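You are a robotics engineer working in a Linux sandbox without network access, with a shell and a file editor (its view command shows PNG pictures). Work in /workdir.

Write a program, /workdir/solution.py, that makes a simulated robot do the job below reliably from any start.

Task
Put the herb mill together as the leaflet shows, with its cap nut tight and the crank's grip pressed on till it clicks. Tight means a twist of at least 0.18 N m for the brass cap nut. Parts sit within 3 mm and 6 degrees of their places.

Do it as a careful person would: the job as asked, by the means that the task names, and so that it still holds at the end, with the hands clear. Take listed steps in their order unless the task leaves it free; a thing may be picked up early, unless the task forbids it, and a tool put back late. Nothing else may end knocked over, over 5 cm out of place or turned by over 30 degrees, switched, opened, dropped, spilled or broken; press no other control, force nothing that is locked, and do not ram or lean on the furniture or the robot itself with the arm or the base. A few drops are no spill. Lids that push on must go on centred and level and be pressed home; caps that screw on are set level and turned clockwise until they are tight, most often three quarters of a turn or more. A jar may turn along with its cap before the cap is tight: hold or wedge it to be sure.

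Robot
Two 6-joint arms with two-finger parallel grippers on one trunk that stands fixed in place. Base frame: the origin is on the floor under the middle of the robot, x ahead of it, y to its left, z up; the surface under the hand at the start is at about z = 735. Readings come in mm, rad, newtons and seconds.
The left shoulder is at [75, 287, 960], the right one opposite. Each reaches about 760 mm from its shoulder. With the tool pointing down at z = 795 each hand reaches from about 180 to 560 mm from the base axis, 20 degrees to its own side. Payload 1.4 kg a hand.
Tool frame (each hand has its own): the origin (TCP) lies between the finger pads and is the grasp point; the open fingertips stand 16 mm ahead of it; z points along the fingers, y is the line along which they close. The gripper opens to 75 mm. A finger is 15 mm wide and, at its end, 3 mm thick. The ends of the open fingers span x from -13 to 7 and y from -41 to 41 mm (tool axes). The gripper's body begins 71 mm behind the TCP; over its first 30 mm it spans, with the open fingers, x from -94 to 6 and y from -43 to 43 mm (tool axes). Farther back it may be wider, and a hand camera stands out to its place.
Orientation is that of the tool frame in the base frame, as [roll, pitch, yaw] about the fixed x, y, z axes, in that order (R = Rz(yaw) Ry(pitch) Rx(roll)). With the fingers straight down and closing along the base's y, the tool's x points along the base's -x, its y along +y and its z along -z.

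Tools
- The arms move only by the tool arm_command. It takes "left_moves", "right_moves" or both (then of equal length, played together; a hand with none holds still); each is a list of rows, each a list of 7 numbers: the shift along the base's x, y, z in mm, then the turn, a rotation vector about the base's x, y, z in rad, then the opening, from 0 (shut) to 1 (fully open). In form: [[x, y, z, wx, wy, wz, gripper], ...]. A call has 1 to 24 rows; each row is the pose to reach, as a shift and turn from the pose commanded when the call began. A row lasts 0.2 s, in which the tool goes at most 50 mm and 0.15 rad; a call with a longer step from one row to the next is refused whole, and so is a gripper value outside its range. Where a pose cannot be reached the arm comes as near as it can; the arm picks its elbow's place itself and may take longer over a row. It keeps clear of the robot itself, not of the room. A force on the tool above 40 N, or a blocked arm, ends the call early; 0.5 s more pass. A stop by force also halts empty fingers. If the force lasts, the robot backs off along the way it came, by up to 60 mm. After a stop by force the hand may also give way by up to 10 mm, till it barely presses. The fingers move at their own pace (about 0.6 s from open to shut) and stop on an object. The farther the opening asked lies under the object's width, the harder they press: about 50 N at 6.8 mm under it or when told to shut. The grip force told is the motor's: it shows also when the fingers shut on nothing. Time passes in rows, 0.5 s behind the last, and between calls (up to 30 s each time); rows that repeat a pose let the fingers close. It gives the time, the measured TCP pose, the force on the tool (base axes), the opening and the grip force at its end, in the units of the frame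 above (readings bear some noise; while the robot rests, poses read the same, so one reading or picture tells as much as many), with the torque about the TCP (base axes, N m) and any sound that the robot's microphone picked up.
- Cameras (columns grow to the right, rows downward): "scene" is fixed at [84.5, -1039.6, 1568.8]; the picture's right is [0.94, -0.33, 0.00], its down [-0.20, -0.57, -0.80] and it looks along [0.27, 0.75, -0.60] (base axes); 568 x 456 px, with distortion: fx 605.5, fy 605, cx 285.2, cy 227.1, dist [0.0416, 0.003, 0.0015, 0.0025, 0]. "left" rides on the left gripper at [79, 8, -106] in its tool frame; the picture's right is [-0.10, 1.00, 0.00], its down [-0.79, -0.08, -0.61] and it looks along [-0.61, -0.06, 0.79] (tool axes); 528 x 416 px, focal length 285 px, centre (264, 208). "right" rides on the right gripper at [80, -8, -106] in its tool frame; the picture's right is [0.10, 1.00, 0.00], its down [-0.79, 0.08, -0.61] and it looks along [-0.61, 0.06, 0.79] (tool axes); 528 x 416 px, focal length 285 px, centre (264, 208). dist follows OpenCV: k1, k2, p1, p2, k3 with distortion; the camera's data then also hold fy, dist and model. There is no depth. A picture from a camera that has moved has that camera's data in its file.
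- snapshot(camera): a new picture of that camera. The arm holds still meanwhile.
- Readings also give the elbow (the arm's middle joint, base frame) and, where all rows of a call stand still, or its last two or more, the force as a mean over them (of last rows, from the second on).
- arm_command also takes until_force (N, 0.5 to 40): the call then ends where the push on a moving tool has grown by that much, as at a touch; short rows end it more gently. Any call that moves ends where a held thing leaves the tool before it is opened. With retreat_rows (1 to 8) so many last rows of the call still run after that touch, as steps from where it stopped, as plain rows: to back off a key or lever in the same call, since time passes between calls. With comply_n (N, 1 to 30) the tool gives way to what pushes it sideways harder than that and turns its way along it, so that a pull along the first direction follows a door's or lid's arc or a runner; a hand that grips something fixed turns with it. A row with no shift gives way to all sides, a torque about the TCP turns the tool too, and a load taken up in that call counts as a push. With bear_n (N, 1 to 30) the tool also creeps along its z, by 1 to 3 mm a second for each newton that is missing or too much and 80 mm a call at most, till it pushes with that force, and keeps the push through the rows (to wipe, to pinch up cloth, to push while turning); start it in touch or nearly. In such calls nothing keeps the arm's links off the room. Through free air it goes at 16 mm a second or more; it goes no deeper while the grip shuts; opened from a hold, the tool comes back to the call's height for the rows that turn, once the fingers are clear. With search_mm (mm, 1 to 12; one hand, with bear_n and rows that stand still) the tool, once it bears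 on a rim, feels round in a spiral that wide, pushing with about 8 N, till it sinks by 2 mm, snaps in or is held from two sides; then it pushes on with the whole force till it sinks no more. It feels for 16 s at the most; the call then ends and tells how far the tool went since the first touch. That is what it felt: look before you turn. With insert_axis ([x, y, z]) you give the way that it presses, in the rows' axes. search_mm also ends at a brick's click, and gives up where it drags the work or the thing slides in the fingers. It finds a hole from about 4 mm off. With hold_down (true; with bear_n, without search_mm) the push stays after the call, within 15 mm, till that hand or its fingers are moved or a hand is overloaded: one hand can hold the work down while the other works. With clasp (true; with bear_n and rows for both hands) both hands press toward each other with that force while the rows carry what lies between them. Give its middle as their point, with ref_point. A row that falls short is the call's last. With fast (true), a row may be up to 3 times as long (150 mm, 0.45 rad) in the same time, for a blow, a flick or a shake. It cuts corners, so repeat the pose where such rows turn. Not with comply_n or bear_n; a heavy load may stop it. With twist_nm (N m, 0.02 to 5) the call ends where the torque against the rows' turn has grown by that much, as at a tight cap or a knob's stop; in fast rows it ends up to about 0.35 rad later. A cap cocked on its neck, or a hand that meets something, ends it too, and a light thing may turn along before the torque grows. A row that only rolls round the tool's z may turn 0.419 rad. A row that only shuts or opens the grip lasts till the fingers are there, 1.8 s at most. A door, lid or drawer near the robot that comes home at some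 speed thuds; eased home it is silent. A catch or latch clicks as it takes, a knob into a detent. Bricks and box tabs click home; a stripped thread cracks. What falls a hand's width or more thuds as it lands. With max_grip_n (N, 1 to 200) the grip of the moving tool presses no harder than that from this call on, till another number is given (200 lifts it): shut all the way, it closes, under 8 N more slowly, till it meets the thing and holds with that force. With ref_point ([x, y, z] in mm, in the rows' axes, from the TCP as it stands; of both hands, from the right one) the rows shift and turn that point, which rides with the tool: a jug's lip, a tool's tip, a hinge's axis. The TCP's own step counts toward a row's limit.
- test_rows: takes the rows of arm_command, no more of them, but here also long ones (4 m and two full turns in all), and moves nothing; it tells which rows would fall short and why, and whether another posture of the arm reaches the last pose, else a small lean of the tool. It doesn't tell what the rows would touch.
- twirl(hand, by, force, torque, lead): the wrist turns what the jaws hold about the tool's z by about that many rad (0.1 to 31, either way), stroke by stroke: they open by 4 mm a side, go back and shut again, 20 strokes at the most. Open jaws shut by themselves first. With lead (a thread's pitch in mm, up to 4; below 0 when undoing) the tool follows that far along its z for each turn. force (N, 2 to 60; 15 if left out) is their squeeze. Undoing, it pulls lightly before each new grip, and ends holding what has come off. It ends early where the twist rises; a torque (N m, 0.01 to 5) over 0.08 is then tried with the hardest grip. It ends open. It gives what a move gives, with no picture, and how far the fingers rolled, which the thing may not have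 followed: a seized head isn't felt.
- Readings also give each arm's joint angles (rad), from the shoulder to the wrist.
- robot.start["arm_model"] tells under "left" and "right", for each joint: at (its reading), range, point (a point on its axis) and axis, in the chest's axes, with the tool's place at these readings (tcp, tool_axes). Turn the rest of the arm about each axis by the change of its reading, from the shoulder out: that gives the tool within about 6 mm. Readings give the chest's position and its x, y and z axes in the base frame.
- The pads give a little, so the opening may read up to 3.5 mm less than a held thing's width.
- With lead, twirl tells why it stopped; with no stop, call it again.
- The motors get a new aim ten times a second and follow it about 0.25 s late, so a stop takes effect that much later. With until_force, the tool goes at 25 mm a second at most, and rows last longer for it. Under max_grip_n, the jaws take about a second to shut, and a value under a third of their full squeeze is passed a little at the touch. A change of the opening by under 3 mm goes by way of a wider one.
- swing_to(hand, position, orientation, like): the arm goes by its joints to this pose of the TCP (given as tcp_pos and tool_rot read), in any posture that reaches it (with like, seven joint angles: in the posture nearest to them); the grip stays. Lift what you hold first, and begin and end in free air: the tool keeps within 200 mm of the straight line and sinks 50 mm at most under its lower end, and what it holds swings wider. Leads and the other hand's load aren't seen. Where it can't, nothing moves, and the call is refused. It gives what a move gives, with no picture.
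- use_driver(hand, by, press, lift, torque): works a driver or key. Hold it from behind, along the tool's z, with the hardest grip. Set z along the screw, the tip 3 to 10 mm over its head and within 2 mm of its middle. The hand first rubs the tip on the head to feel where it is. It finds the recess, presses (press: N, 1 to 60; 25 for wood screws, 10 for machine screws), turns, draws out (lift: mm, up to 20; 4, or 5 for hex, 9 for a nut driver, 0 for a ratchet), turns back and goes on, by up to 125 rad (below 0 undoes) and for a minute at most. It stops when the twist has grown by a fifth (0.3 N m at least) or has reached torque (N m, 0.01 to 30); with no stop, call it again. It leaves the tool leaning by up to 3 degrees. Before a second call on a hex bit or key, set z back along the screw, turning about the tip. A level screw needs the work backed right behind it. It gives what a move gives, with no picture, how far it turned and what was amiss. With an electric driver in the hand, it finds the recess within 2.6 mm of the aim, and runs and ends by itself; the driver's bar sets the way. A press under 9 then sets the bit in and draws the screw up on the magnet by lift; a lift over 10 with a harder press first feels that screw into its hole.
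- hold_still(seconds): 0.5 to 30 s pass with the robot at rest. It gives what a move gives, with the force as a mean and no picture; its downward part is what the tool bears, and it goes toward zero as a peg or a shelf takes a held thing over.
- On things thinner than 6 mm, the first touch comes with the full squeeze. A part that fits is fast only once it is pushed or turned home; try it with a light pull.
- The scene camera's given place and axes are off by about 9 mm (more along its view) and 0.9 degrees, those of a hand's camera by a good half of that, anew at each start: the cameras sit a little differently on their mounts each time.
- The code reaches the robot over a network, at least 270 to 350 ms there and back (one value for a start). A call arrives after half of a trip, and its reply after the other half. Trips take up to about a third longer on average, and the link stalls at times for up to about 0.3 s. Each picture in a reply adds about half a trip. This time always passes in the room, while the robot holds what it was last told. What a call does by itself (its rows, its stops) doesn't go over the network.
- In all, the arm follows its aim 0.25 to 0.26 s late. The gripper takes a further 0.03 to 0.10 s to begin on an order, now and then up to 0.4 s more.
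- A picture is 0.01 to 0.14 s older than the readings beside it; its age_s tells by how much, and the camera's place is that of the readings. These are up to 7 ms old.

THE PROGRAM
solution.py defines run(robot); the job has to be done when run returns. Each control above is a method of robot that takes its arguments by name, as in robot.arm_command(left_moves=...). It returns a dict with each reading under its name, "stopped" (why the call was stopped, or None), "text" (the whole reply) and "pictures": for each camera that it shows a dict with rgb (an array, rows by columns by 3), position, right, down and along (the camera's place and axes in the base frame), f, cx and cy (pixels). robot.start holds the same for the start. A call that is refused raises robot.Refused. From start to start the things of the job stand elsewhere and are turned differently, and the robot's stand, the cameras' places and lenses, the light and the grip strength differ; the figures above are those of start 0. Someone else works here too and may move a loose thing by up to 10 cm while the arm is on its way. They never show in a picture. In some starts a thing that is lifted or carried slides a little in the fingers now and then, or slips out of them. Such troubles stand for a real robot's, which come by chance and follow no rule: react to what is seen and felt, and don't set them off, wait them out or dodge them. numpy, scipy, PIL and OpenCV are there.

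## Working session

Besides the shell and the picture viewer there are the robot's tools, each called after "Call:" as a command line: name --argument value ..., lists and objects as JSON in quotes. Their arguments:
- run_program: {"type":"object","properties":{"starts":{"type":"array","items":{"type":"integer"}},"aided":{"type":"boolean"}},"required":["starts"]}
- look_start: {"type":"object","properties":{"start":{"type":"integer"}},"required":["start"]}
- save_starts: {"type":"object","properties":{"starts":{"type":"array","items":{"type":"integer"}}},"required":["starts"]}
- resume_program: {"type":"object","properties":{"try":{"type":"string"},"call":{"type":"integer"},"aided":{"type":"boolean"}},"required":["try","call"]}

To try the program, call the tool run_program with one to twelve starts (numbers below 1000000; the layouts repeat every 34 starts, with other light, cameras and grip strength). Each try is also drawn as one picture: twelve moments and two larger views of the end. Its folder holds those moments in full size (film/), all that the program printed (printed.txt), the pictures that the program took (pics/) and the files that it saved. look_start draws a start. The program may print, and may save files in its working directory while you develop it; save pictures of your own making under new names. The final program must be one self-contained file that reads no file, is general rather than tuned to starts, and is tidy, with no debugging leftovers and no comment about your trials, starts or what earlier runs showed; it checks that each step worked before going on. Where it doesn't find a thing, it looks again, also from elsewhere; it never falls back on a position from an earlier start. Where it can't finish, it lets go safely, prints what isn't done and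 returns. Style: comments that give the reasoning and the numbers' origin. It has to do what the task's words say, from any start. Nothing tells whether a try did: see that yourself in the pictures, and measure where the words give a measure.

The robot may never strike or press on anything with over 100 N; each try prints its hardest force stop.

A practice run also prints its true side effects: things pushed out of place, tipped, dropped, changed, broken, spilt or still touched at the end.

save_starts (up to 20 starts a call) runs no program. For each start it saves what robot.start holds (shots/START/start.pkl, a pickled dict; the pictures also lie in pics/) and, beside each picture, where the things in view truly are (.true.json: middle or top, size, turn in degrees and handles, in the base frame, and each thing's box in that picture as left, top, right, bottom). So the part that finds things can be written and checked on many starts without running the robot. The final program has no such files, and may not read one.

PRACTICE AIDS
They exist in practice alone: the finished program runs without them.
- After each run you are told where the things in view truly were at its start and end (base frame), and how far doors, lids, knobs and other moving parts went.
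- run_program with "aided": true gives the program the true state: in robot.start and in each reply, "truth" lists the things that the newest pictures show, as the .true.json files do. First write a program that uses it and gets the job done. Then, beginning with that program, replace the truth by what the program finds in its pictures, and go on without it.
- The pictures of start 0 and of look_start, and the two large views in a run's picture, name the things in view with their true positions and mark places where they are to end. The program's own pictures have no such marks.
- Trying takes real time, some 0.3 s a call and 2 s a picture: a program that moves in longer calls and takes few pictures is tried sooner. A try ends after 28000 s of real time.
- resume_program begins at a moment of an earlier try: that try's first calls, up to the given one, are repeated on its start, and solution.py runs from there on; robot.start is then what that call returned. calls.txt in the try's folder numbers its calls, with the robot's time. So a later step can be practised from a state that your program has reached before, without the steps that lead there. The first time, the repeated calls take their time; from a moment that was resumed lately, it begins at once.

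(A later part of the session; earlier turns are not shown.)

```bash
cd /workdir; cat src/a_geom.py src/b_shape.py src/c_arm.py
```

```text
import copy
import itertools
from contextlib import suppress
from functools import cache, cached_property, partial, reduce
from types import SimpleNamespace

import cv2
import numpy as np
from scipy.spatial import ConvexHull
from scipy.spatial.distance import cdist
from scipy.spatial.transform import Rotation

# ---------------------------------------------------------------------------
# Poses: 4x4 matrices in mm, singly or in stacks. Angles are in degrees, except for
# joint angles and rotation vectors.
# ---------------------------------------------------------------------------

UP = np.array([0.0, 0.0, 1.0])


def rodrigues(vector):
    return Rotation.from_rotvec(np.array(vector, float)).as_matrix()


def rotvec(matrix):
    return Rotation.from_matrix(matrix).as_rotvec()


def pose(place=(0, 0, 0), turn=np.eye(3)):
    out = np.zeros(max(np.shape(place)[:-1], np.shape(turn)[:-2], key=len) + (4, 4))
    out[..., :3, :3], out[..., :3, 3], out[..., 3, 3] = turn, place, 1
    return out


def turned(axis, angle):
    """A turn about the x, y or z axis (0, 1, 2) as a pose."""
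    angle = np.radians(angle)
    out = pose(np.zeros(np.shape(angle) + (3,)))
    i, j = (axis + 1) % 3, (axis + 2) % 3
    out[..., i, i] = out[..., j, j] = np.cos(angle)
    out[..., j, i], out[..., i, j] = np.sin(angle), -np.sin(angle)
    return out


def at(x=0.0, y=0.0, z=0.0, yaw=0.0):
    return pose(np.stack(np.broadcast_arrays(x, y, z), -1)) @ turned(2, yaw)


def inv(T):
    back = np.swapaxes(T[..., :3, :3], -1, -2)
    return pose(-(back @ T[..., :3, 3:])[..., 0], back)


def apply(T, points):
    """Points (n x 3, or one) carried by a pose, or n points by each pose of a stack."""
    moved = np.asarray(points, float) @ np.swapaxes(T[..., :3, :3], -1, -2)
    return moved + (T[..., None, :3, 3] if np.ndim(points) > 1 else T[..., :3, 3])


def shifted(T, by):
    return pose(T[..., :3, 3] + by, T[..., :3, :3])


def nudged(T, step):
    """T shifted by step[:3] and turned about its own origin by step[3:] (outer axes)."""
    return pose(T[..., :3, 3] + step[..., :3], rodrigues(step[..., 3:]) @ T[..., :3, :3])


def gap(to, start):
    """The step that nudges `start` onto `to`."""
    turn = to[..., :3, :3] @ np.swapaxes(start[..., :3, :3], -1, -2)
    return np.concatenate([to[..., :3, 3] - start[..., :3, 3], rotvec(turn.reshape(-1, 3, 3)).reshape(turn.shape[:-1])], -1)


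def norm(vector):
    return np.sqrt(np.einsum("...i,...i", vector, vector))


def unit(vector):
    return np.asarray(vector, float) / np.maximum(norm(vector), 1e-9)[..., None]


def span(first, last, step):
    return np.linspace(first, last, int(np.ceil(norm(np.subtract(last, first).reshape(-1)) / step)) + 1)


def lattice(*axes):
    """All combinations of the values, one a row."""
    return np.stack(np.meshgrid(*axes, indexing="ij"), -1).reshape(-1, len(axes)).astype(float)


def thinned(points, spacing):
    return points[np.unique(np.round(points / spacing), axis=0, return_index=True)[1]]


def wrap(angle, period=360.0):
    return (angle + period / 2) % period - period / 2


def heading(vector):
    return np.degrees(np.arctan2(vector[..., 1], vector[..., 0]))


def yaw_of(T):
    return np.degrees(np.arctan2(T[..., 1, 0] - T[..., 0, 1], T[..., 0, 0] + T[..., 1, 1]))


def tilt_of(T):
    return np.degrees(np.arccos(np.clip(T[..., 2, 2], -1, 1)))


def swing_between(a, b):
    """The least rotation that takes direction a to direction b."""
    axis = np.cross(a, b)
    return rodrigues(unit(axis) * np.arctan2(norm(axis), np.dot(a, b)))


# ---------------------------------------------------------------------------
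# Shapes: the edges that a camera can see of a thing, and its solids, which hide edges
# and stand in the hand's way.
# ---------------------------------------------------------------------------

def planes_of(corners):
    return np.unique(ConvexHull(corners).equations.round(5), axis=0)


class Shape:
    def __init__(self, spacing=1.5):
        self.spacing = spacing
        self.points = np.zeros((0, 3))
        self.tangents = np.zeros((0, 3))
        self.curved = []                    # turned surfaces: their outline depends on the view
        self.solids = []                    # each gives the signed distance of points
        self.cloud = np.zeros((0, 3))       # points that span the solids

    def _edge(self, points, tangents):
        self.points = np.vstack([self.points, points])
        self.tangents = np.vstack([self.tangents, tangents])
        return self

    def _along(self, length):
        count = max(2, int(length / self.spacing + 0.37))
        return (np.arange(count)[:, None] + 0.5) / count

    def lines(self, *corners):
        for a, b in zip(np.array(corners, float), np.array(corners[1:], float)):
            share = self._along(norm(b - a))
            self._edge(a + share * (b - a), np.tile(unit(b - a), (len(share), 1)))
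        return self

    def loop(self, corners, z):
        return self.lines(*[(x, y, z) for x, y in [*corners, corners[0]]])

    def circle(self, radius, z, frame=np.eye(4), arc=(0, 360)):
        first, last = np.radians(arc)
        angle = first + (last - first) * self._along(radius * (last - first))[:, 0]
        cos, sin, zero = np.cos(angle), np.sin(angle), 0 * angle
        return self._edge(apply(frame, np.c_[radius * cos, radius * sin, z + zero]),
                          np.c_[-sin, cos, zero] @ frame[:3, :3].T)

    def convex(self, corners):
        planes = planes_of(corners)
        self.solids.append(lambda X: (planes[:, :3] @ X.T + planes[:, 3:]).max(0))
        self.cloud = np.vstack([self.cloud, corners])
        return self

    def prism(self, corners, low, high, edges=True):
        if edges:
            self.loop(corners, low).loop(corners, high)
            for x, y in corners if len(corners) == 4 else ():
                self.lines((x, y, low), (x, y, high))
        return self.convex([(x, y, z) for x, y in corners for z in (low, high)])

    def box(self, x0, x1, y0, y1, low, high, edges=True):
        return self.prism(rectangle(x0, x1, y0, y1), low, high, edges)

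    def lathe(self, profile, circles=(), outlines=(), frame=np.eye(4)):
        """A turned solid. profile: the (radius, z) corners of its section; circles: those
        corners that show as an edge; outlines: those sides (from corner i to the next)
        whose outline shows."""
        profile = np.array(profile, float)
        for i in circles:
            self.circle(*profile[i], frame)
        for i in outlines:
            a, b = profile[i], profile[i + 1]
            self.curved.append((frame, a + self._along(norm(b - a)) * (b - a), unit(b - a)[::-1] * [1, -1]))
        # The section's distance field, as a raster of 0.2 mm.
        low, high = np.array([-20, profile[:, 1].min() - 20]), profile.max(0) + 20
        section = np.zeros(np.round((high - low) * 5 + 1).astype(int)[::-1], np.uint8)
        across = np.where(profile[:, :1] == 0, profile - [20, 0], profile)
        cv2.fillPoly(section, [np.round((across - low) * 5).astype(np.int32)], 1)
        field = (cv2.distanceTransform(1 - section, cv2.DIST_L2, 5) - cv2.distanceTransform(section, cv2.DIST_L2, 5)) / 5
        back = inv(frame)

        def distance(X):
            x, y, z = back[:3, :3] @ X.T + back[:3, 3:]
            r = np.sqrt(x * x + y * y)
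            col, row = np.minimum(r, high[0]), np.clip(z, low[1], high[1])
            beyond = np.maximum(r - col, np.abs(z - row))
            return field[((row - low[1]) * 5 + 0.4).astype(int), ((col - low[0]) * 5 + 0.4).astype(int)] + beyond + 0.2
        self.solids.append(distance)
        rings = [apply(turned(2, np.arange(0, 360, 22.5)), (r, 0, z)) for r, z in profile]
        self.cloud = np.unique(np.vstack([self.cloud, apply(frame, np.vstack(rings))]).round(2), axis=0)
        return self

    def contour(self, eye, most=None):
        """The edge points that this shape shows to an eye, and at each the normal of the plane
        through the eye that touches the edge. For speed, `most` thins them out."""
        points, normals = [self.points], [np.cross(self.tangents, self.points - eye)]
        for frame, samples, (n_r, n_z) in self.curved:
            local = apply(inv(frame), eye)
            cos = (n_r * samples[:, 0] + n_z * (samples[:, 1] - local[2])) / (n_r * np.hypot(*local[:2]) + 1e-9)
            r, z, cos = np.c_[samples, cos][np.abs(cos) < 0.97].T
            for side in (-1, 1):
                angle = np.arctan2(local[1], local[0]) + side * np.arccos(cos)
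                c, s = np.cos(angle), np.sin(angle)
                points.append(apply(frame, np.c_[r * c, r * s, z]))
                normals.append(np.c_[n_r * c, n_r * s, n_z + 0 * c] @ frame[:3, :3].T)
        points, normals = np.vstack(points), np.vstack(normals)
        if most and most < len(points):
            points, normals = (rows[np.arange(most) * len(rows) // most] for rows in (points, normals))
        shown = ~self.hides(points, eye)
        return points[shown], normals[shown]

    @cached_property
    def bounds(self):
        return np.array([self.cloud.min(0), self.cloud.max(0)])

    @cached_property
    def middle(self):
        return self.bounds.mean(0)

    @cached_property
    def radius(self):
        return norm(self.cloud - self.middle).max()

    def distance(self, points):
        return reduce(np.minimum, (solid(points) for solid in self.solids))

    def hides(self, points, eye, margin=-0.35):
        """Which of the points this shape hides from the eye: rays are probed every 1.5 mm."""
        hidden = np.zeros(len(points), bool)
        rays = unit(eye - points)
        ends = (self.bounds[..., None] + [[[-2]], [[2]]] - points.T) / np.where(np.abs(rays) < 1e-6, 1e-6, rays).T
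        near, far = np.maximum(ends.min(0).max(0), 0), np.minimum(ends.max(0).min(0), norm(eye - points))
        steps = np.arange(0.7, min(200, (far - near).max(initial=0)), 1.5)
        ray, step = np.nonzero(near[:, None] + steps < far[:, None])
        if len(ray):
            hidden[ray[self.distance(points[ray] + rays[ray] * (near[ray] + steps[step])[:, None]) < margin]] = True
        return hidden


class Group:
    """Shapes in poses, which show as one."""
    spacing = 1.5

    def __init__(self, members):
        self.members = members

    def contour(self, eye, most=None):
        found = []
        for shape, T in self.members:
            points, normals = shape.contour(apply(inv(T), eye), most)
            rows = np.c_[apply(T, points), normals @ T[:3, :3].T][::round(2 / shape.spacing)]
            for other, place in self.members:
                if other is not shape:
                    rows = rows[~other.hides(apply(inv(place), rows[:, :3]), apply(inv(place), eye))]
            found.append(rows)
        return np.hsplit(np.vstack(found), 2)


def rectangle(x0, x1, y0, y1):
    return [(x0, y0), (x1, y0), (x1, y1), (x0, y1)]


def finger_pieces(opening):
    """The fingers as convex pieces in the tool frame: plates with a straight edge at +x and
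    a slanting one at -x that thicken outward (measured in the hand cameras)."""
    sections = [(16.3, -8.5, 5.1, 0.0, 2.8), (-11.0, -30.5, 5.4, 1.0, 7.4), (-44.6, -62.0, 5.6, 2.0, 21.4),
                (-58.0, -94.0, 6.0, 2.0, 22.0)]
    return [np.array([(x, side * (y + opening / 2), z) for z, x0, x1, *ys in pair for x in (x0, x1) for y in ys])
            for side in (-1, 1) for pair in zip(sections, sections[1:])]


def hand_pieces(opening):
    return finger_pieces(opening) + [np.array(list(itertools.product((-94, 6), (-50, 50), (-100, -58))), float)]


def finger_edges(opening):
    """The open fingers' outline as the hand's own camera sees it."""
    shape = Shape(2.0).convex(np.eye(4, 3))
    for side in (-1, 1):
        outline = np.array([(-45, 1.8, -28.3), (-8.5, 0, 15.3), (5.1, 0, 16.4), (5.1, 2.8, 16.4),
                            (5.4, 7.4, -10.9), (5.6, 21.4, -44.6)])
        shape.lines(*(outline + [0, opening / 2, 0]) * [1, side, 1])
    return shape


# ---------------------------------------------------------------------------
# The arms. Lengths and ranges are those of the arm model, with both arms' angles
# counted the same way round and the fifth from its middle.
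# ---------------------------------------------------------------------------

BASES = {"left": np.array([60.0, 300.0, 0.0]), "right": np.array([60.0, -300.0, 0.0])}
SHOULDER, UPPER_ARM, FOREARM, WRIST = (20.0, 960.0), 264.0, (-60.0, 245.0), 74.0
WRIST_TO_TCP = np.array([44.0, 0.0, 166.25])
JOINT_LOW = np.array([-2.58, -1.536, 0.035, -1.536, -1.536, -2.059])
JOINT_HIGH = np.array([2.58, 2.059, 3.054, 1.536, 1.536, 2.059])
DRAG = np.array([7, 16, 10, 8, 7, 8]) / 1000    # rad by which friction makes a joint trail its aim
STIFFNESS = np.array([80, 55, 55, 10, 10, 10]) * 1000      # N mm a radian, from each joint's lag under a load
PLAY = 0.0027      # rad to either side, in the first joint, which gravity doesn't hold against its gear
USUAL_ERRORS = np.radians([0, 0, -0.4, 0.4, 0, 0, 0, 0.45, 0.6, 2.0, 0, 0])      # see true_joints


def links(base, joints):
    """The frames at the shoulder, the elbow, the forearm's end, the wrist and the TCP."""
    a = np.moveaxis(np.degrees(joints), -1, 0)
    shoulder = pose(base) @ turned(2, a[0]) @ at(SHOULDER[0], 0, SHOULDER[1]) @ turned(1, a[1])
    elbow = shoulder @ at(z=UPPER_ARM) @ turned(1, a[2])
    forearm = elbow @ at(FOREARM[0], 0, FOREARM[1]) @ turned(1, a[3])
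    wrist = forearm @ at(z=WRIST) @ turned(0, a[4]) @ turned(2, a[5])
    return shoulder, elbow, forearm, wrist, wrist @ pose(WRIST_TO_TCP)


def forward(base, joints):
    return links(base, joints)[-1]


def inverse(base, T):
    """The joint angles for a tool pose, with the elbow up; NaN where it is out of reach."""
    wrist = apply(T, -WRIST_TO_TCP) - base
    swivel = np.arctan2(wrist[..., 1], wrist[..., 0])
    M = turned(2, -np.degrees(swivel)) @ T
    pitch = np.arctan2(M[..., 0, 2], M[..., 2, 2])
    out = norm(wrist[..., :2]) - SHOULDER[0] - WRIST * np.sin(pitch)
    up = wrist[..., 2] - SHOULDER[1] - WRIST * np.cos(pitch)
    length = np.hypot(*FOREARM)
    cos = (out ** 2 + up ** 2 - UPPER_ARM ** 2 - length ** 2) / (2 * UPPER_ARM * length)
    bend = np.arccos(np.where(np.abs(cos) <= 1, cos, np.nan))
    shoulder = np.arctan2(out, up) - np.arctan2(length * np.sin(bend), UPPER_ARM + length * np.cos(bend))
    elbow = bend - np.arctan2(*FOREARM)
    return np.stack([swivel, shoulder, elbow, wrap(pitch - shoulder - elbow, 2 * np.pi),
                     np.arcsin(np.clip(-M[..., 1, 2], -1, 1)), np.arctan2(M[..., 1, 0], M[..., 1, 1])], -1)


def levers(motor):
    """How far the hand stands out from each joint that bears its weight, per 400 mm."""
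    upper, fore, hand = np.moveaxis(np.cumsum(motor[..., 1:4], -1), -1, 0)
    third = (WRIST + 50 * np.cos(motor[..., 4])) * np.sin(hand)
    second = third + FOREARM[0] * np.cos(fore) + FOREARM[1] * np.sin(fore)
    return np.stack([0 * hand, second + UPPER_ARM * np.sin(upper), second, third, 0 * hand, 0 * hand], -1) / 400


def true_joints(motor, errors):
    """errors: each joint's offset from its motor's reading, then its sag under load."""
    return motor + errors[..., :6] + errors[..., 6:12] * levers(motor)


class Trouble(Exception):
    """A step did not work out."""


class Slip(Trouble):
    """The held part has left the fingers."""


class Arm:
    """One arm. It is steered in true poses and joint angles; `errors` and `mount`, which the
    cameras measure, link these to what the motors read."""

    def __init__(self, robot, hand):
        self.robot, self.hand, self.base = robot, hand, BASES[hand]
        self.errors = USUAL_ERRORS
        self.drag = np.array([-DRAG, DRAG])     # per joint, when it runs backward and forward
        self.doubt = np.tile([[1.0, 0.5], [0.5, 1.0]], (6, 1, 1)) * 0.008 ** 2      # the drag's covariance
        self.grip, self.held, self.hold = 1.0, None, None       # hold: the held part's pose in the tool frame
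        self.anchor = None      # the hold as the hand's own camera gave it
        self.width = 0.0        # the opening at which the part was taken
        self.clicked = False    # has a catch been heard since then?
        self.load, self.borne = 0.0, np.zeros(6)        # N that the aims allow for, and their lead for it
        self.adrift = True      # rows count from the last command; is that unknown?
        self.swivel = 0.0       # the first joint's angle behind its play
        self.read(robot.start)
        self.aim = self.motor.copy()
        picture = robot.start["pictures"][hand]
        axes = np.c_[picture["right"], picture["down"], picture["along"]]
        camera = pose(picture["position"], Rotation.from_matrix(axes).as_matrix())
        self.mount = self.mount_seen = inv(self.reading) @ camera

    def read(self, reply):
        self.reply = reply
        turn = Rotation.from_euler("xyz", reply[self.hand + "_tool_rot"]).as_matrix()
        self.reading = pose(reply[self.hand + "_tcp_pos"], turn)
        self.motor = inverse(self.base, self.reading)
        self.motor[0] = self.swivel = np.clip(self.swivel, self.motor[0] - PLAY, self.motor[0] + PLAY)
        self.opening = reply[self.hand + "_opening"]
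        self.force = np.array(reply[self.hand + "_force"])
        self.clicked |= any(sound in str(reply.get("heard")) for sound in ("snap", "click"))
        return reply

    @property
    def joints(self):
        return true_joints(self.motor, self.errors)

    @property
    def tool(self):
        return forward(self.base, self.joints)

    def motor_for(self, joints):
        motor = joints
        for _ in range(3):
            motor = motor + joints - true_joints(motor, self.errors)
        return motor

    def slack(self, joints):
        """How far, in rad, the nearest joint is from its end, or the elbow from straight."""
        motor = self.motor_for(joints)
        low = np.maximum(JOINT_LOW, [-9, -9, 0.55, -9, -1.3, -9])
        high = np.minimum(JOINT_HIGH, [9, 9, 2.75, 9, 1.3, 9])
        return np.nan_to_num(np.minimum(motor - low, high - motor).min(-1), nan=-1)

    def bearing(self, motor):
        """How far the aims must lead for the soft joints to bear the load."""
        heights = forward(self.base, motor + 1e-5 * np.eye(7, 6))[:, 2, 3]
        return self.load * (heights[:6] - heights[6]) / 1e-5 / STIFFNESS

    def send(self, aims, **options):
        """Plays motor aims, one a row, or more rows where a step is too long for one. A call that
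        is stopped ends the play."""
        aims = np.vstack([self.aim, np.clip(aims, JOINT_LOW, JOINT_HIGH)])
        steps = gap(forward(self.base, aims[1:]), forward(self.base, aims[:-1]))
        counts = np.maximum(norm(steps[:, :3]) / 49, norm(steps[:, 3:]) / 0.147).astype(int) + 1
        aims = np.vstack([aims[:0]] + [np.linspace(a, b, count + 1)[1:] for a, b, count in zip(aims, aims[1:], counts)])
        for first in range(0, len(aims), 20):
            part = aims[first:first + 20]
            rows = gap(forward(self.base, part), forward(self.base, self.aim))
            rows = np.c_[rows, np.full(len(rows), self.grip)].tolist()
            try:
                self.read(self.robot.arm_command(**{self.hand + "_moves": rows}, **options))
            except self.robot.Refused as refusal:
                raise Trouble(f"a move was refused: {refusal}") from None
            self.aim = part[-1]
            halted = self.reply["stopped"] or any("out of reach" in key for key in self.reply)
            if halted:
                self.aim, self.adrift = self.motor.copy(), True
            if self.held and not self.grip and (self.opening < self.width / 2 or "left the tool" in str(halted)):
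                raise Slip(f"the {self.held.name} slipped out of the fingers")
            if halted:
                return False
        return True

    def follow(self, path, pace=30.0, free=True, **options):
        """Runs through true joint angles at up to `pace` mm a row, easing in and out. The aim
        leads each moving joint by its drag; a joint with nothing to do is left to its friction."""
        knots = np.vstack([self.motor, self.motor_for(np.atleast_2d(path))])
        idle = np.abs(knots - self.motor).max(0) < 0.002
        knots[:, idle] = self.motor[idle]
        fine = np.vstack([np.linspace(a, b, 8, endpoint=False) for a, b in zip(knots, knots[1:])] + [knots[-1]])
        tools = forward(self.base, fine)
        steps = gap(tools[1:], tools[:-1])
        length = np.r_[0, np.cumsum(np.maximum(norm(steps[:, :3]), 330 * norm(steps[:, 3:])) + 1e-6)]
        count = int(length[-1] / pace) + 4
        speeds = np.minimum(np.minimum(np.arange(1, count + 1) / 2, np.arange(count, 0, -1) ** 2 / 12), 1)
        marks = np.cumsum(speeds) / speeds.sum() * length[-1]
        motors = np.stack([np.interp(marks, length, column) for column in fine.T], -1)
        aims, lead, pivot, way = [], self.aim - self.motor, self.motor.copy(), np.zeros(6)
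        rest = (lead - self.borne + self.drag.mean(0)) / 2
        for motor in motors:
            moving = np.abs(motor - pivot) > 0.001
            way = np.where(moving, np.sign(motor - pivot), way)
            pivot = np.where(moving, motor, pivot)
            self.borne = self.bearing(motor)
            wanted = np.where(way == 0, rest, self.drag[(way > 0) * 1, np.arange(6)]) + self.borne
            lead = lead + np.clip(wanted - lead, -0.015, 0.015)
            aims.append(motor + lead)
        aims += list(motors[-1] + span(lead, wanted + 1e-6, 0.03)[1:])
        start = self.motor
        if way[0]:
            self.swivel = motors[:, 0].min() if way[0] > 0 else motors[:, 0].max()
        done = self.send(np.array(aims), **options)
        # The drag changes with the posture, mostly alike for both ways (a Kalman filter).
        self.doubt += np.array([[1, 0.85], [0.85, 1]]) * (0.001 ** 2 + (0.012 * np.ptp(knots[:, 1:4], axis=0).max()) ** 2)
        for joint in np.nonzero((way != 0) & (np.abs(self.motor - start) > 0.0005))[0] if done and free else ():
            doubt, side = self.doubt[joint], int(way[joint] > 0)
            gain = doubt[side] / (doubt[side, side] + (0.0015 if pace < 5 else 0.003) ** 2)
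            self.drag[:, joint] += gain * np.clip(motors[-1] - self.motor, -0.03, 0.03)[joint]
            doubt -= np.outer(gain, doubt[side])
        # An idle joint that crept was led too far that way.
        crept = np.where((way == 0) & (np.abs(self.motor - start) > 0.002), self.motor - start, 0)
        self.drag -= 0.7 * np.clip(crept, -0.02, 0.02) * (done and free)
        if done and free and np.abs(crept).max() > 0.006:
            say("crept", self.hand, crept * 1000)
        return done

    def line(self, target, pace=15.0, **options):
        """Takes the tool straight to a pose."""
        tool = self.tool
        path = inverse(self.base, nudged(tool, np.linspace(0, 1, 7)[1:, None] * gap(target, tool)))
        if np.isnan(path).any():
            raise Trouble("a pose is out of reach")
        return self.follow(path, pace, **options)

    # Small moves of all joints together stray by millimetres, as each sticks and slips. For fine
    # work the two wrist joints aim, and then the shoulder alone lowers the hand, on a known arc.

    def steered(self, point, target, free=(1, 3, 4)):
        """The joint angles at which a point in the tool frame is at a target, and how many mm
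        a radian of each joint moves that point."""
        joints = self.joints
        for _ in range(4):
            here = apply(forward(self.base, joints), point)
            slopes = (apply(forward(self.base, joints + 1e-5 * np.eye(6)), point) - here) / 1e-5
            joints[list(free)] += np.linalg.solve(slopes[list(free), -len(free):].T, (target - here)[-len(free):])
        return joints, norm(slopes)

    def take_aim(self, point, target, within=0.3):
        """Sets the wrist so that the shoulder's arc leads a point to its target. Friction repeats
        itself when a joint comes from the same side, so each try takes a run-up."""
        for tries in range(9):
            joints, rates = self.steered(point, target)
            change = (joints - self.joints) * [0, 0, 0, 1, 1, 0]
            change[np.abs(change) * rates < within * (1 + tries / 8)] = 0
            if not change.any():
                return
            goal = self.joints + change
            self.follow([goal - np.where((change == 0) | (change > 0.008), change, 0.008), goal], 1.5)

    def dip(self, point, height, pace=1.5, **options):
        """Lowers or raises a point to a height by the shoulder alone."""
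        return self.follow(self.steered(point, height * UP, (1,))[0], pace, **options)

    def poise(self, target, point, rise):
        """Goes to where the shoulder's arc toward a tool pose begins, `rise` above it."""
        joints = inverse(self.base, target)
        reach = norm((apply(target, point) - self.base)[:2]) - SHOULDER[0]
        self.line(forward(self.base, joints - [0, rise / reach, 0, 0, 0, 0]), 5)

    def touch_down(self, target, point, within=0.9):
        """Ends the arc at a tool pose in free air; if the shoulder stops short or long, once more."""
        goal = apply(target, point)
        for tries in range(4):
            if tries:
                self.dip(point, goal[2] + 7)
            self.take_aim(point, goal, within / 2)
            self.dip(point, goal[2])
            if norm(apply(self.tool, point) - goal) < 1.5 * within:
                break
            within *= 1.3

    def ease(self):
        """Stops pressing on whatever the tool touches."""
        self.borne = self.bearing(self.motor)
        return self.send(span(self.aim, self.motor + self.drag.mean(0) + self.borne + 1e-6, 0.02)[1:])

    def set_grip(self, opening, **options):
        self.grip = float(np.clip(opening / 75, 0, 1))
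        return self.send(np.array([self.aim] * 2), **options)

    def resync(self):
        """Rows count from the last command, which is unknown at first and after a stop.
        A swing to where the tool is makes it known."""
        T = self.reading
        self.aim = inverse(self.base, T)
        with suppress(self.robot.Refused):      # too near the other arm: it is tried again before the next long move
            self.read(self.robot.swing_to(hand=self.hand, position=T[:3, 3].tolist(),
                                          orientation=Rotation.from_matrix(T[:3, :3]).as_euler("xyz").tolist(),
                                          like=list(self.reply[self.hand + "_joint angles"])))
            self.adrift = False


def tool_at(place, yaw=0.0, pitch=0.0, roll=0.0):
    """A tool pose: fingers down, the camera looking along `yaw`, then leaning by `pitch` so
    that the fingers point that way too, and by `roll` to the side."""
    return pose(place) @ turned(2, yaw) @ turned(0, roll) @ turned(1, 180 - np.asarray(pitch))
```

```bash
cd /workdir; cat src/d_parts.py src/g_room.py
```

```text
# ---------------------------------------------------------------------------
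# The things of the job. Sizes were measured in the hand cameras. Each frame has z = 0 at
# the thing's underside, as it sits in the mill.
# ---------------------------------------------------------------------------

TABLE, BOARD_TOP = 735.0, 744.0
# The board (its long side along y), its peg and its two rails: x and y from and to, and height.
BOARD_BLOCKS = [(-150, 150, -400, 400, 9), (-35, -19, 305, 321, 21), (-90, -54, -249, -237, 21), (-90, -54, -307, -295, 21)]
STAND = np.array([(-200, -452, 0), (162, 452, 862)])       # the robot's own platform, corner to corner
PIN = 70.0      # from the crank's hole to its pin
PADS = np.array([0.0, 0.0, 9.0])        # the middle of the finger pads, in the tool frame


def mill_shape():
    """The opening for the catch box faces -y; the collar's notches lie on the x axis."""
    shape = Shape(2.0).box(-69.4, 69.4, -69.4, 69.4, 3, 8.6).box(-68, 68, -68, 68, 0, 10.2, False)
    shape.box(-49.6, 49.6, 40, 50, 10, 50, False).lines((-49.6, 50, 10.2), (49.6, 50, 10.2))
    shape.box(-54, 54, -50, 54, 50, 57.6)
    shape.lathe([(28.3, 57.6), (34.85, 57.6), (34.85, 73.6), (28.3, 73.6)], [1], [1])
    shape.lathe([(0, 57.6), (4.1, 57.6), (4.1, 80.6), (2.9, 83.6), (0, 83.6)], [3], [1, 2])
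    for s in (-1, 1):
        shape.box(s * 28.8, s * 49.6, -49.5, 50, 10, 50, False)
        shape.lines((s * 28.8, -49.5, 50), (s * 28.8, -49.5, 10.2), (s * 49.6, -49.5, 10.2), (s * 49.6, 50, 10.2),
                    (s * 49.6, 50, 50)).lines((s * 49.6, -49.5, 10.2), (s * 49.6, -49.5, 50))
        shape.circle(28.3, 73.6, arc=(s * 90 - 77.5, s * 90 + 77.5)).circle(34.85, 73.6, arc=(s * 90 - 80, s * 90 + 80))
        for y in (-6.1, 6.1):
            shape.lines((s * 27.6, y, 73.6), (s * 34.3, y, 73.6))
    return shape


def ring_shape():
    shape = Shape(1).lathe([(22.35, 0), (27.8, 0), (27.8, 28.1), (26.3, 30.4), (22.35, 30.4)], [1, 3, 4], [1, 2])
    return shape.box(26.8, 34.3, -3.45, 3.45, 7.2, 13.1).box(-34.3, -26.8, -3.45, 3.45, 7.2, 13.1)


def cone_shape():
    profile = [(0, 0), (17.6, 0), (8, 22.2), (6, 22.2), (6, 90), (2.7, 90), (2.7, 97), (2.7, 109.5), (1.8, 111), (0, 111)]
    return Shape(1).lathe(profile, [1, 2, 4, 8], [1, 3, 6]).box(-4, 4, -4, 4, 90, 97, False)


def crank_shape():
    """The square hole is at the origin, the pin on the x axis."""
    half = [(-12, -9.5), (-9.5, -11.9), (12, -11.9), (PIN, -8.4), (PIN + 5, -7), (PIN + 8.4, -2.6)]
    shape = Shape(1).prism(half + [(x, -y) for x, y in half[::-1]], 0, 7).loop(rectangle(-4.3, 4.3, -4.3, 4.3), 7)
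    return shape.lathe([(0, 7), (4, 7), (4, 23.4), (2.3, 25.4), (0, 25.4)], [1, 3], [1, 2], at(PIN))


def box_shape():
    """The front plate's back is at y = 0, the knob toward -y."""
    shape = Shape().box(-33.7, 33.7, -6.1, 0, 0.6, 38.8).box(-27.4, 27.4, 0, 82.2, 0, 3, False)
    for wall in ((-27.4, -23.9, 0, 82.2), (23.9, 27.4, 0, 82.2), (-27.4, 27.4, 78.7, 82.2), (-27.4, 27.4, 0, 3.5)):
        shape.box(*wall, 0, 36.1, False)
    for z in (0, 36.1):
        shape.lines((-27.4, 0, z), (-27.4, 82.2, z), (27.4, 82.2, z), (27.4, 0, z))
    for x in (-27.4, 27.4):
        shape.lines((x, 82.2, 0), (x, 82.2, 36.1))
    shape.loop(rectangle(-23.9, 23.9, 3.5, 78.7), 36.1).loop(rectangle(-23.9, 23.9, 3.5, 78.7), 3)
    return shape.lathe([(0, 0), (4.7, 0), (4.7, 8), (8, 11), (8, 19), (0, 19)], [4], [1, 2, 3], at(0, -6.1, 20) @ turned(0, 90))


def board_shape():
    shape = Shape(6.0)
    for block in BOARD_BLOCKS:
        shape.box(*block[:4], 0, block[4], block is BOARD_BLOCKS[0])
    return shape


def grips(tips, width, leans, yaws=(0,), x=0.0, y=0.0, seats=True, cost=0.0):
    """Ways to hold a part: the tool's pose in the part's frame, the width between the fingers
    and the lean. The pads, 9 mm ahead of the TCP, meet over (x, y); the fingertips end at `tips`.
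    seats: the part can be put into the mill in this hold; cost: how much less sure it is."""
    found = []
    for yaw, lean in itertools.product(yaws, leans):
        sin, cos = np.sin(np.radians(lean)), np.cos(np.radians(lean))
        height = tips + 7.3 * cos + max(5.1 * sin, -8.5 * sin)
        found.append(SimpleNamespace(tool=tool_at((x, y, height), yaw, lean) @ pose(-PADS), width=width, lean=lean,
                                     seats=seats, cost=cost + abs(lean) / 20))
    return found


class Part:
    def __init__(self, name, shape, spin=360, ways=(), seat=0.0, weight=0.0):
        """spin: the turn about z after which it is the same to the hand; seat: its height in
        the mill; weight: in N, where the arm feels it."""
        self.name, self.shape, self.grips, self.seat, self.weight = name, shape, ways, seat, weight
        self.spins = turned(2, np.arange(0, 360, spin))
        self.middle, self.radius = shape.middle, shape.radius

    @cached_property
    def body(self):
        """Points all through it."""
        grid = lattice(*np.linspace(*self.shape.bounds, 30).T)
        return grid[self.shape.distance(grid) < 0]

    @cached_property
    def balance(self):
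        return self.body.mean(0)

    @cached_property
    def skin(self):
        """Points about 3 mm apart all over its convex hull."""
        points = [row for a, b, c in self.shape.cloud[ConvexHull(self.shape.cloud).simplices]
                  for left, right in span([a, a], [b, c], 4) for row in span(left, right, 3)]
        return thinned(np.array(points), 2)


ROUND, LEANS = 15, range(-30, 51, 10)
BOARD = Part("work board", board_shape())
FACE = np.array([(x, y, z) for x, z in ((-96, 0), (96, 265)) for y in (-210, 210)], float)     # the leaflet leans back
LEAFLET = Part("leaflet", Shape().convex(np.vstack([FACE, FACE[2:] * [1, 1, 0]])))
MILL = Part("mill body", mill_shape(), 360, grips(67, 8.2, LEANS, range(0, 360, 15)), weight=10)
SCREEN = Part("brass screen", Shape(1).lathe(
    [(4.55, 0), (27.2, 0), (27.2, 2.7), (24.1, 2.7), (24.1, 1), (8.8, 1), (8.8, 14), (4.55, 14)], [1, 2, 3, 6, 7], [5]),
    ROUND, grips(4.5, 17.6, LEANS), 57.8)
RING = Part("ring burr", ring_shape(), 180, grips(16.5, 55.6, LEANS, range(0, 180, 15)), 60.8)
CONE = Part("cone burr", cone_shape(), ROUND, grips(34, 12, range(-120, 121, 10)), 71.6)
HOPPER = Part("red hopper", Shape().lathe(
    [(28.6, 0), (31.6, 0), (31.6, 14.2), (46.8, 37.7), (46.8, 51.2), (44.35, 51.2), (44.35, 40), (22.15, 14.2),
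     (28.6, 14.2)], [1, 4, 5, 7], [1, 2, 3]), ROUND, grips(41, 2.5, LEANS, (-90, 90), x=45.6), 78.2)
LID = Part("hopper lid", Shape().lathe(
    [(6.3, 0), (41.7, 0), (41.7, 5), (47.4, 6), (47.4, 8.4), (12.65, 12.6), (12.65, 25), (6.3, 25)], [4, 5, 6, 7], [5]),
    ROUND, grips(15, 25.3, LEANS), 122.5)
SPACER = Part("white spacer", Shape(1).lathe([(6.55, 0), (11, 0), (11, 14), (6.55, 14)], [1, 2, 3], [1]),
              ROUND, grips(3.5, 22, LEANS), 147.6)
# Held by its pin, the crank may swing down unless the fingers close along its length.
CRANK = Part("crank", crank_shape(), 360, grips(0.5, 24, LEANS, (0, 180), x=6, cost=0.5)
             + grips(0.5, 22, LEANS, (0, 180), x=28, seats=False)
             + grips(10, 8, range(-50, 51, 10), (60, 90, 120, 240, 270, 300), x=PIN, seats=False, cost=3.5)
             + grips(10, 8, LEANS, (0, 30, 150, 180, 210, 330), x=PIN, seats=False, cost=7), 161.6)
NUT = Part("brass cap nut", Shape(1).lathe(
    [(0, 0), (8.9, 0), (8.9, 3.6), (13.2, 3.6), (13.2, 13.5), (12.6, 14), (9, 16.9), (4.5, 18.8), (0, 19.6)], [1, 3, 5], [3, 5, 6]),
    ROUND, grips(3.5, 26.4, LEANS), 170.8)
GRIP = Part("crank grip", Shape(1).lathe(
    [(0, 0), (8.1, 0), (13.3, 13), (13.8, 24.5), (11.7, 31.3), (5.7, 35.2), (0, 35.2)], [1, 4], [1, 2, 3, 4]),
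    ROUND, grips(13, 27, LEANS), 168.6)
BOX = Part("catch box", box_shape(), 360, grips(21, 54.8, (30, 40, 50), [90], y=22) + grips(18, 54.8, LEANS, (-90, 90), y=30, seats=False)
           + grips(27, 9.6, range(-30, 31, 10), (0, 180), y=-1.3, seats=False)
           + [grip for yaw, x in ((0, 9), (180, -9)) for grip in grips(27, 9.6, (40, 50, 60), [yaw], x, -1.3, False)], 10.2)
PARTS = [SCREEN, RING, CONE, HOPPER, LID, SPACER, CRANK, NUT, GRIP, BOX]


# ---------------------------------------------------------------------------
# The room: what stands where, and how the arms get past it.
# ---------------------------------------------------------------------------

@cache
def hand_spheres(opening):
    """Spheres (x, y, z, radius) in the tool frame that cover a hand. The fingertips are bare
    points; farther back the radius adds room for what isn't known exactly."""
    spheres = []
    for piece, step, radius in zip(finger_pieces(opening), (5, 7, 12) * 2, (0, 2, 5) * 2):
        for a, b in ((0, 2), (1, 3)):
            for left, right in span(piece[[a, b]], piece[[a + 4, b + 4]], step * 1.4):
                spheres += [(*point, radius) for point in span(left, right, step)]
    spheres += [(x, y, -78, 14) for x in span(-88, 0, 15) for y in span(-40, 40, 15)]
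    spheres += [(-44, 0, z, 52) for z in (-115, -145)] + [(*point, 16) for point in span((0, 0, -115), (80, 0, -115), 20)]
    return np.array(spheres + [(86, 0, -112, 30)])


def arm_spheres(arm, joints, opening=None, load=None):
    """Centres and radii of spheres that cover an arm, its hand and a load (points in the tool frame)."""
    shoulder, elbow, forearm, wrist, tool = links(arm.base, joints)
    hand = hand_spheres(round(arm.opening if opening is None else opening))
    if load is not None:
        hand = np.vstack([hand, np.c_[load, np.zeros(len(load))]])
    centres = [apply(shoulder, span((0, 0, 130), (0, 0, UPPER_ARM), 70)), apply(elbow, span((-60, 0, 0), (-60, 0, 245), 50)),
               apply(wrist, [(0, 0, 0), (-60, 0, 0)]), apply(tool, hand[:, :3])]
    return np.concatenate(centres, -2), np.r_[np.full(11, 50.0), hand[:, 3]]


def load_of(arm):
    """Points all over the held part, in the tool frame. Under a heavy one the arm sags unevenly."""
    if arm.held:
        points = thinned(arm.held.skin, arm.held.radius / 5)
        return apply(arm.hold, np.vstack([points, points - arm.load * UP]) if arm.load else points)


class Room:
    def __init__(self, arms):
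        self.arms, self.things = arms, {}
        self.reserved = []      # where the mill is to stand

    def ground(self, points):
        """The height of the table or board under points."""
        if BOARD not in self.things:
            return np.full(points.shape[:-1], BOARD_TOP)
        back = inv(self.things[BOARD].pose)
        x, y = (points @ back[k, :3] + back[k, 3] for k in (0, 1))
        return TABLE + reduce(np.maximum, (height * ((x > x0) & (x < x1) & (y > y0) & (y < y1)) for x0, x1, y0, y1, height in BOARD_BLOCKS))

    def rested(self, part, T):
        """The pose in which a part comes to rest when it is let down from T: it tips for as
        long as its weight sinks."""
        centre, turn = apply(T, part.balance), T[:3, :3]
        ways = np.vstack([np.zeros(3), turned(2, np.arange(0, 360, 30))[:, :3, 0]])
        for step in np.radians([3, 1, 0.3]):
            for _ in range(40):
                turns = rodrigues(step * ways) @ turn
                skin = centre + (part.skin - part.balance) @ np.swapaxes(turns, 1, 2)
                skin = skin[:, skin[0, :, 2] < skin[0, :, 2].min() + 28]       # nothing higher can touch
                lift = (self.ground(skin) - skin[..., 2]).max(1)
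                best = (lift + 0.05 * step * ways.any(1)).argmin()
                turn = turns[best]
                if not best:
                    break
        return pose(centre + lift[best] * UP, turn) @ pose(-part.balance)

    def height(self, part, T):
        """How far a part is above the ground."""
        skin = apply(T, part.skin)
        return (skin[:, 2] - self.ground(skin)).min()

    def is_flat(self, part, T):
        """Is the ground level under a part and 4 mm around it?"""
        skin = apply(T, part.skin)[:, None] + 4 * turned(2, [0, 90, 180, 270])[:, :3, 0]
        return np.ptp(self.ground(skin)) < 1

    def distance(self, points, parts, reach):
        """From points to the nearest of these parts, or `reach` if that is less."""
        flat = points.reshape(-1, 3)
        nearest = np.full(len(flat), float(reach))
        for part in parts:
            local = apply(inv(self.things[part].pose), flat)
            near = ((local > part.shape.bounds[0] - reach) & (local < part.shape.bounds[1] + reach)).all(1)
            if near.any():
                nearest[near] = np.minimum(nearest[near], part.shape.distance(local[near]))
        return nearest.reshape(points.shape[:-1])

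    def fixed_distance(self, points):
        """From points to the robot's stand and arm columns, and to the wall on its left."""
        x, y, z = np.moveaxis(points, -1, 0)
        stand = norm(points - np.clip(points, *STAND))
        column = norm(np.stack([x - 60, np.abs(y) - 300, np.maximum(z - 950, 0)], -1)) - 50
        wall = (self.things[BOARD].pose[1, 3] + 595 if BOARD in self.things else 470) - y
        return np.minimum(np.minimum(stand, column), wall)

    def clearance(self, arm, joints, opening=None, load=None, snug=(), skip=(), other=None):
        """The least room around an arm, for each of a stack of joint angles. Toward the ground and
        the `snug` parts, whose places the camera will tell exactly, each mm counts as 4."""
        centres, radii = arm_spheres(arm, joints, opening, load)
        parts = [part for part in self.things if part not in skip]
        exact = np.minimum(centres[..., 2] - TABLE, self.distance(centres, [p for p in parts if p in snug or p is BOARD], 80))
        rough = np.minimum(self.fixed_distance(centres), self.distance(centres, [p for p in parts if p not in snug and p is not BOARD], 80))
        room = np.minimum(4 * (exact - radii), rough - radii - 2).min(-1)
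        partner = self.arms[arm is self.arms[0]]
        others = arm_spheres(partner, partner.joints if other is None else other, load=load_of(partner))
        return np.minimum(room, apart((centres, radii), others))

    def route(self, arm, start, goal, skip=()):
        """Joint angles that lead to the goal: straight there, or else first up, then over, then down.
        If that won't do either, the hand also leaves and arrives along its fingers."""
        ends, best = np.array([start, goal]), (-np.inf, None)
        low, high = sorted(forward(arm.base, ends)[:, 2, 3])
        wanted = min(15, self.clearance(arm, ends, load=load_of(arm), skip=skip).min() - 1)
        for back, level in itertools.product((0, 30), [0, min(low + 35, high), *(high + np.array([0, 20, 45, 75, 110, 150, 200]))]):
            tracks = []
            for end in ends:
                behind = inverse(arm.base, forward(arm.base, end) @ at(z=-back))
                track = [end, behind] if back and arm.slack(behind) > 0.02 else [end]
                rises = span(0, max(0, level - forward(arm.base, track[-1])[2, 3]), 30)[1:]
                tracks.append(track + [raised(arm, track[-1], rise) for rise in rises])
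            knots = np.array(tracks[0] + tracks[1][::-1])
            if np.isnan(knots).any():
                continue
            path = np.vstack([span(a, b, 0.04) for a, b in zip(knots, knots[1:])])
            room = self.clearance(arm, path, load=load_of(arm), skip=skip)
            tips = forward(arm.base, path)[:, :3, 3]
            aside = np.minimum(norm(tips[:, :2] - tips[0, :2]), norm(tips[:, :2] - tips[-1, :2]))
            if (room - np.minimum(15, wanted + aside / 3)).min() >= 0:
                return knots[1:]
            best = max(best, (room.min(), knots[1:]), key=lambda found: found[0])
        if best[0] < min(0, wanted):
            raise Trouble("there is no free way for the arm")
        return best[1]


def apart(first, second):
    """The room between one arm's spheres, in any number of postures, and the other's, less 8 mm.
    Of the small spheres every eighth will do."""
    (a, ra), (b, rb) = [(centres[..., few, :], radii[few]) for centres, radii in (first, second)
                        for few in [(radii > 15) | (np.arange(len(radii)) % 8 == 0)]]
    rooms = [(cdist(some, b) - rb).min(1) - ra for some in a.reshape(-1, *a.shape[-2:])]
    return np.reshape(rooms, a.shape[:-1]).min(-1) - 8


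def raised(arm, joints, rise):
    """Joint angles for the tool that much higher; where it can't, it leans outward."""
    T = shifted(forward(arm.base, joints), rise * UP)
    side = np.cross(unit((T[:3, 3] - arm.base) * [1, 1, 0]), UP)
    leans = np.radians(np.arange(0, 61, 4))[:, None]
    found = inverse(arm.base, nudged(T, np.c_[0 * leans * side, leans * side]))
    good = (arm.slack(found) > min(0.05, arm.slack(joints) - 0.01)) & (np.abs(found - joints).max(1) < 1.5)
    return found[good.argmax()] if good.any() else np.full(6, np.nan)
```

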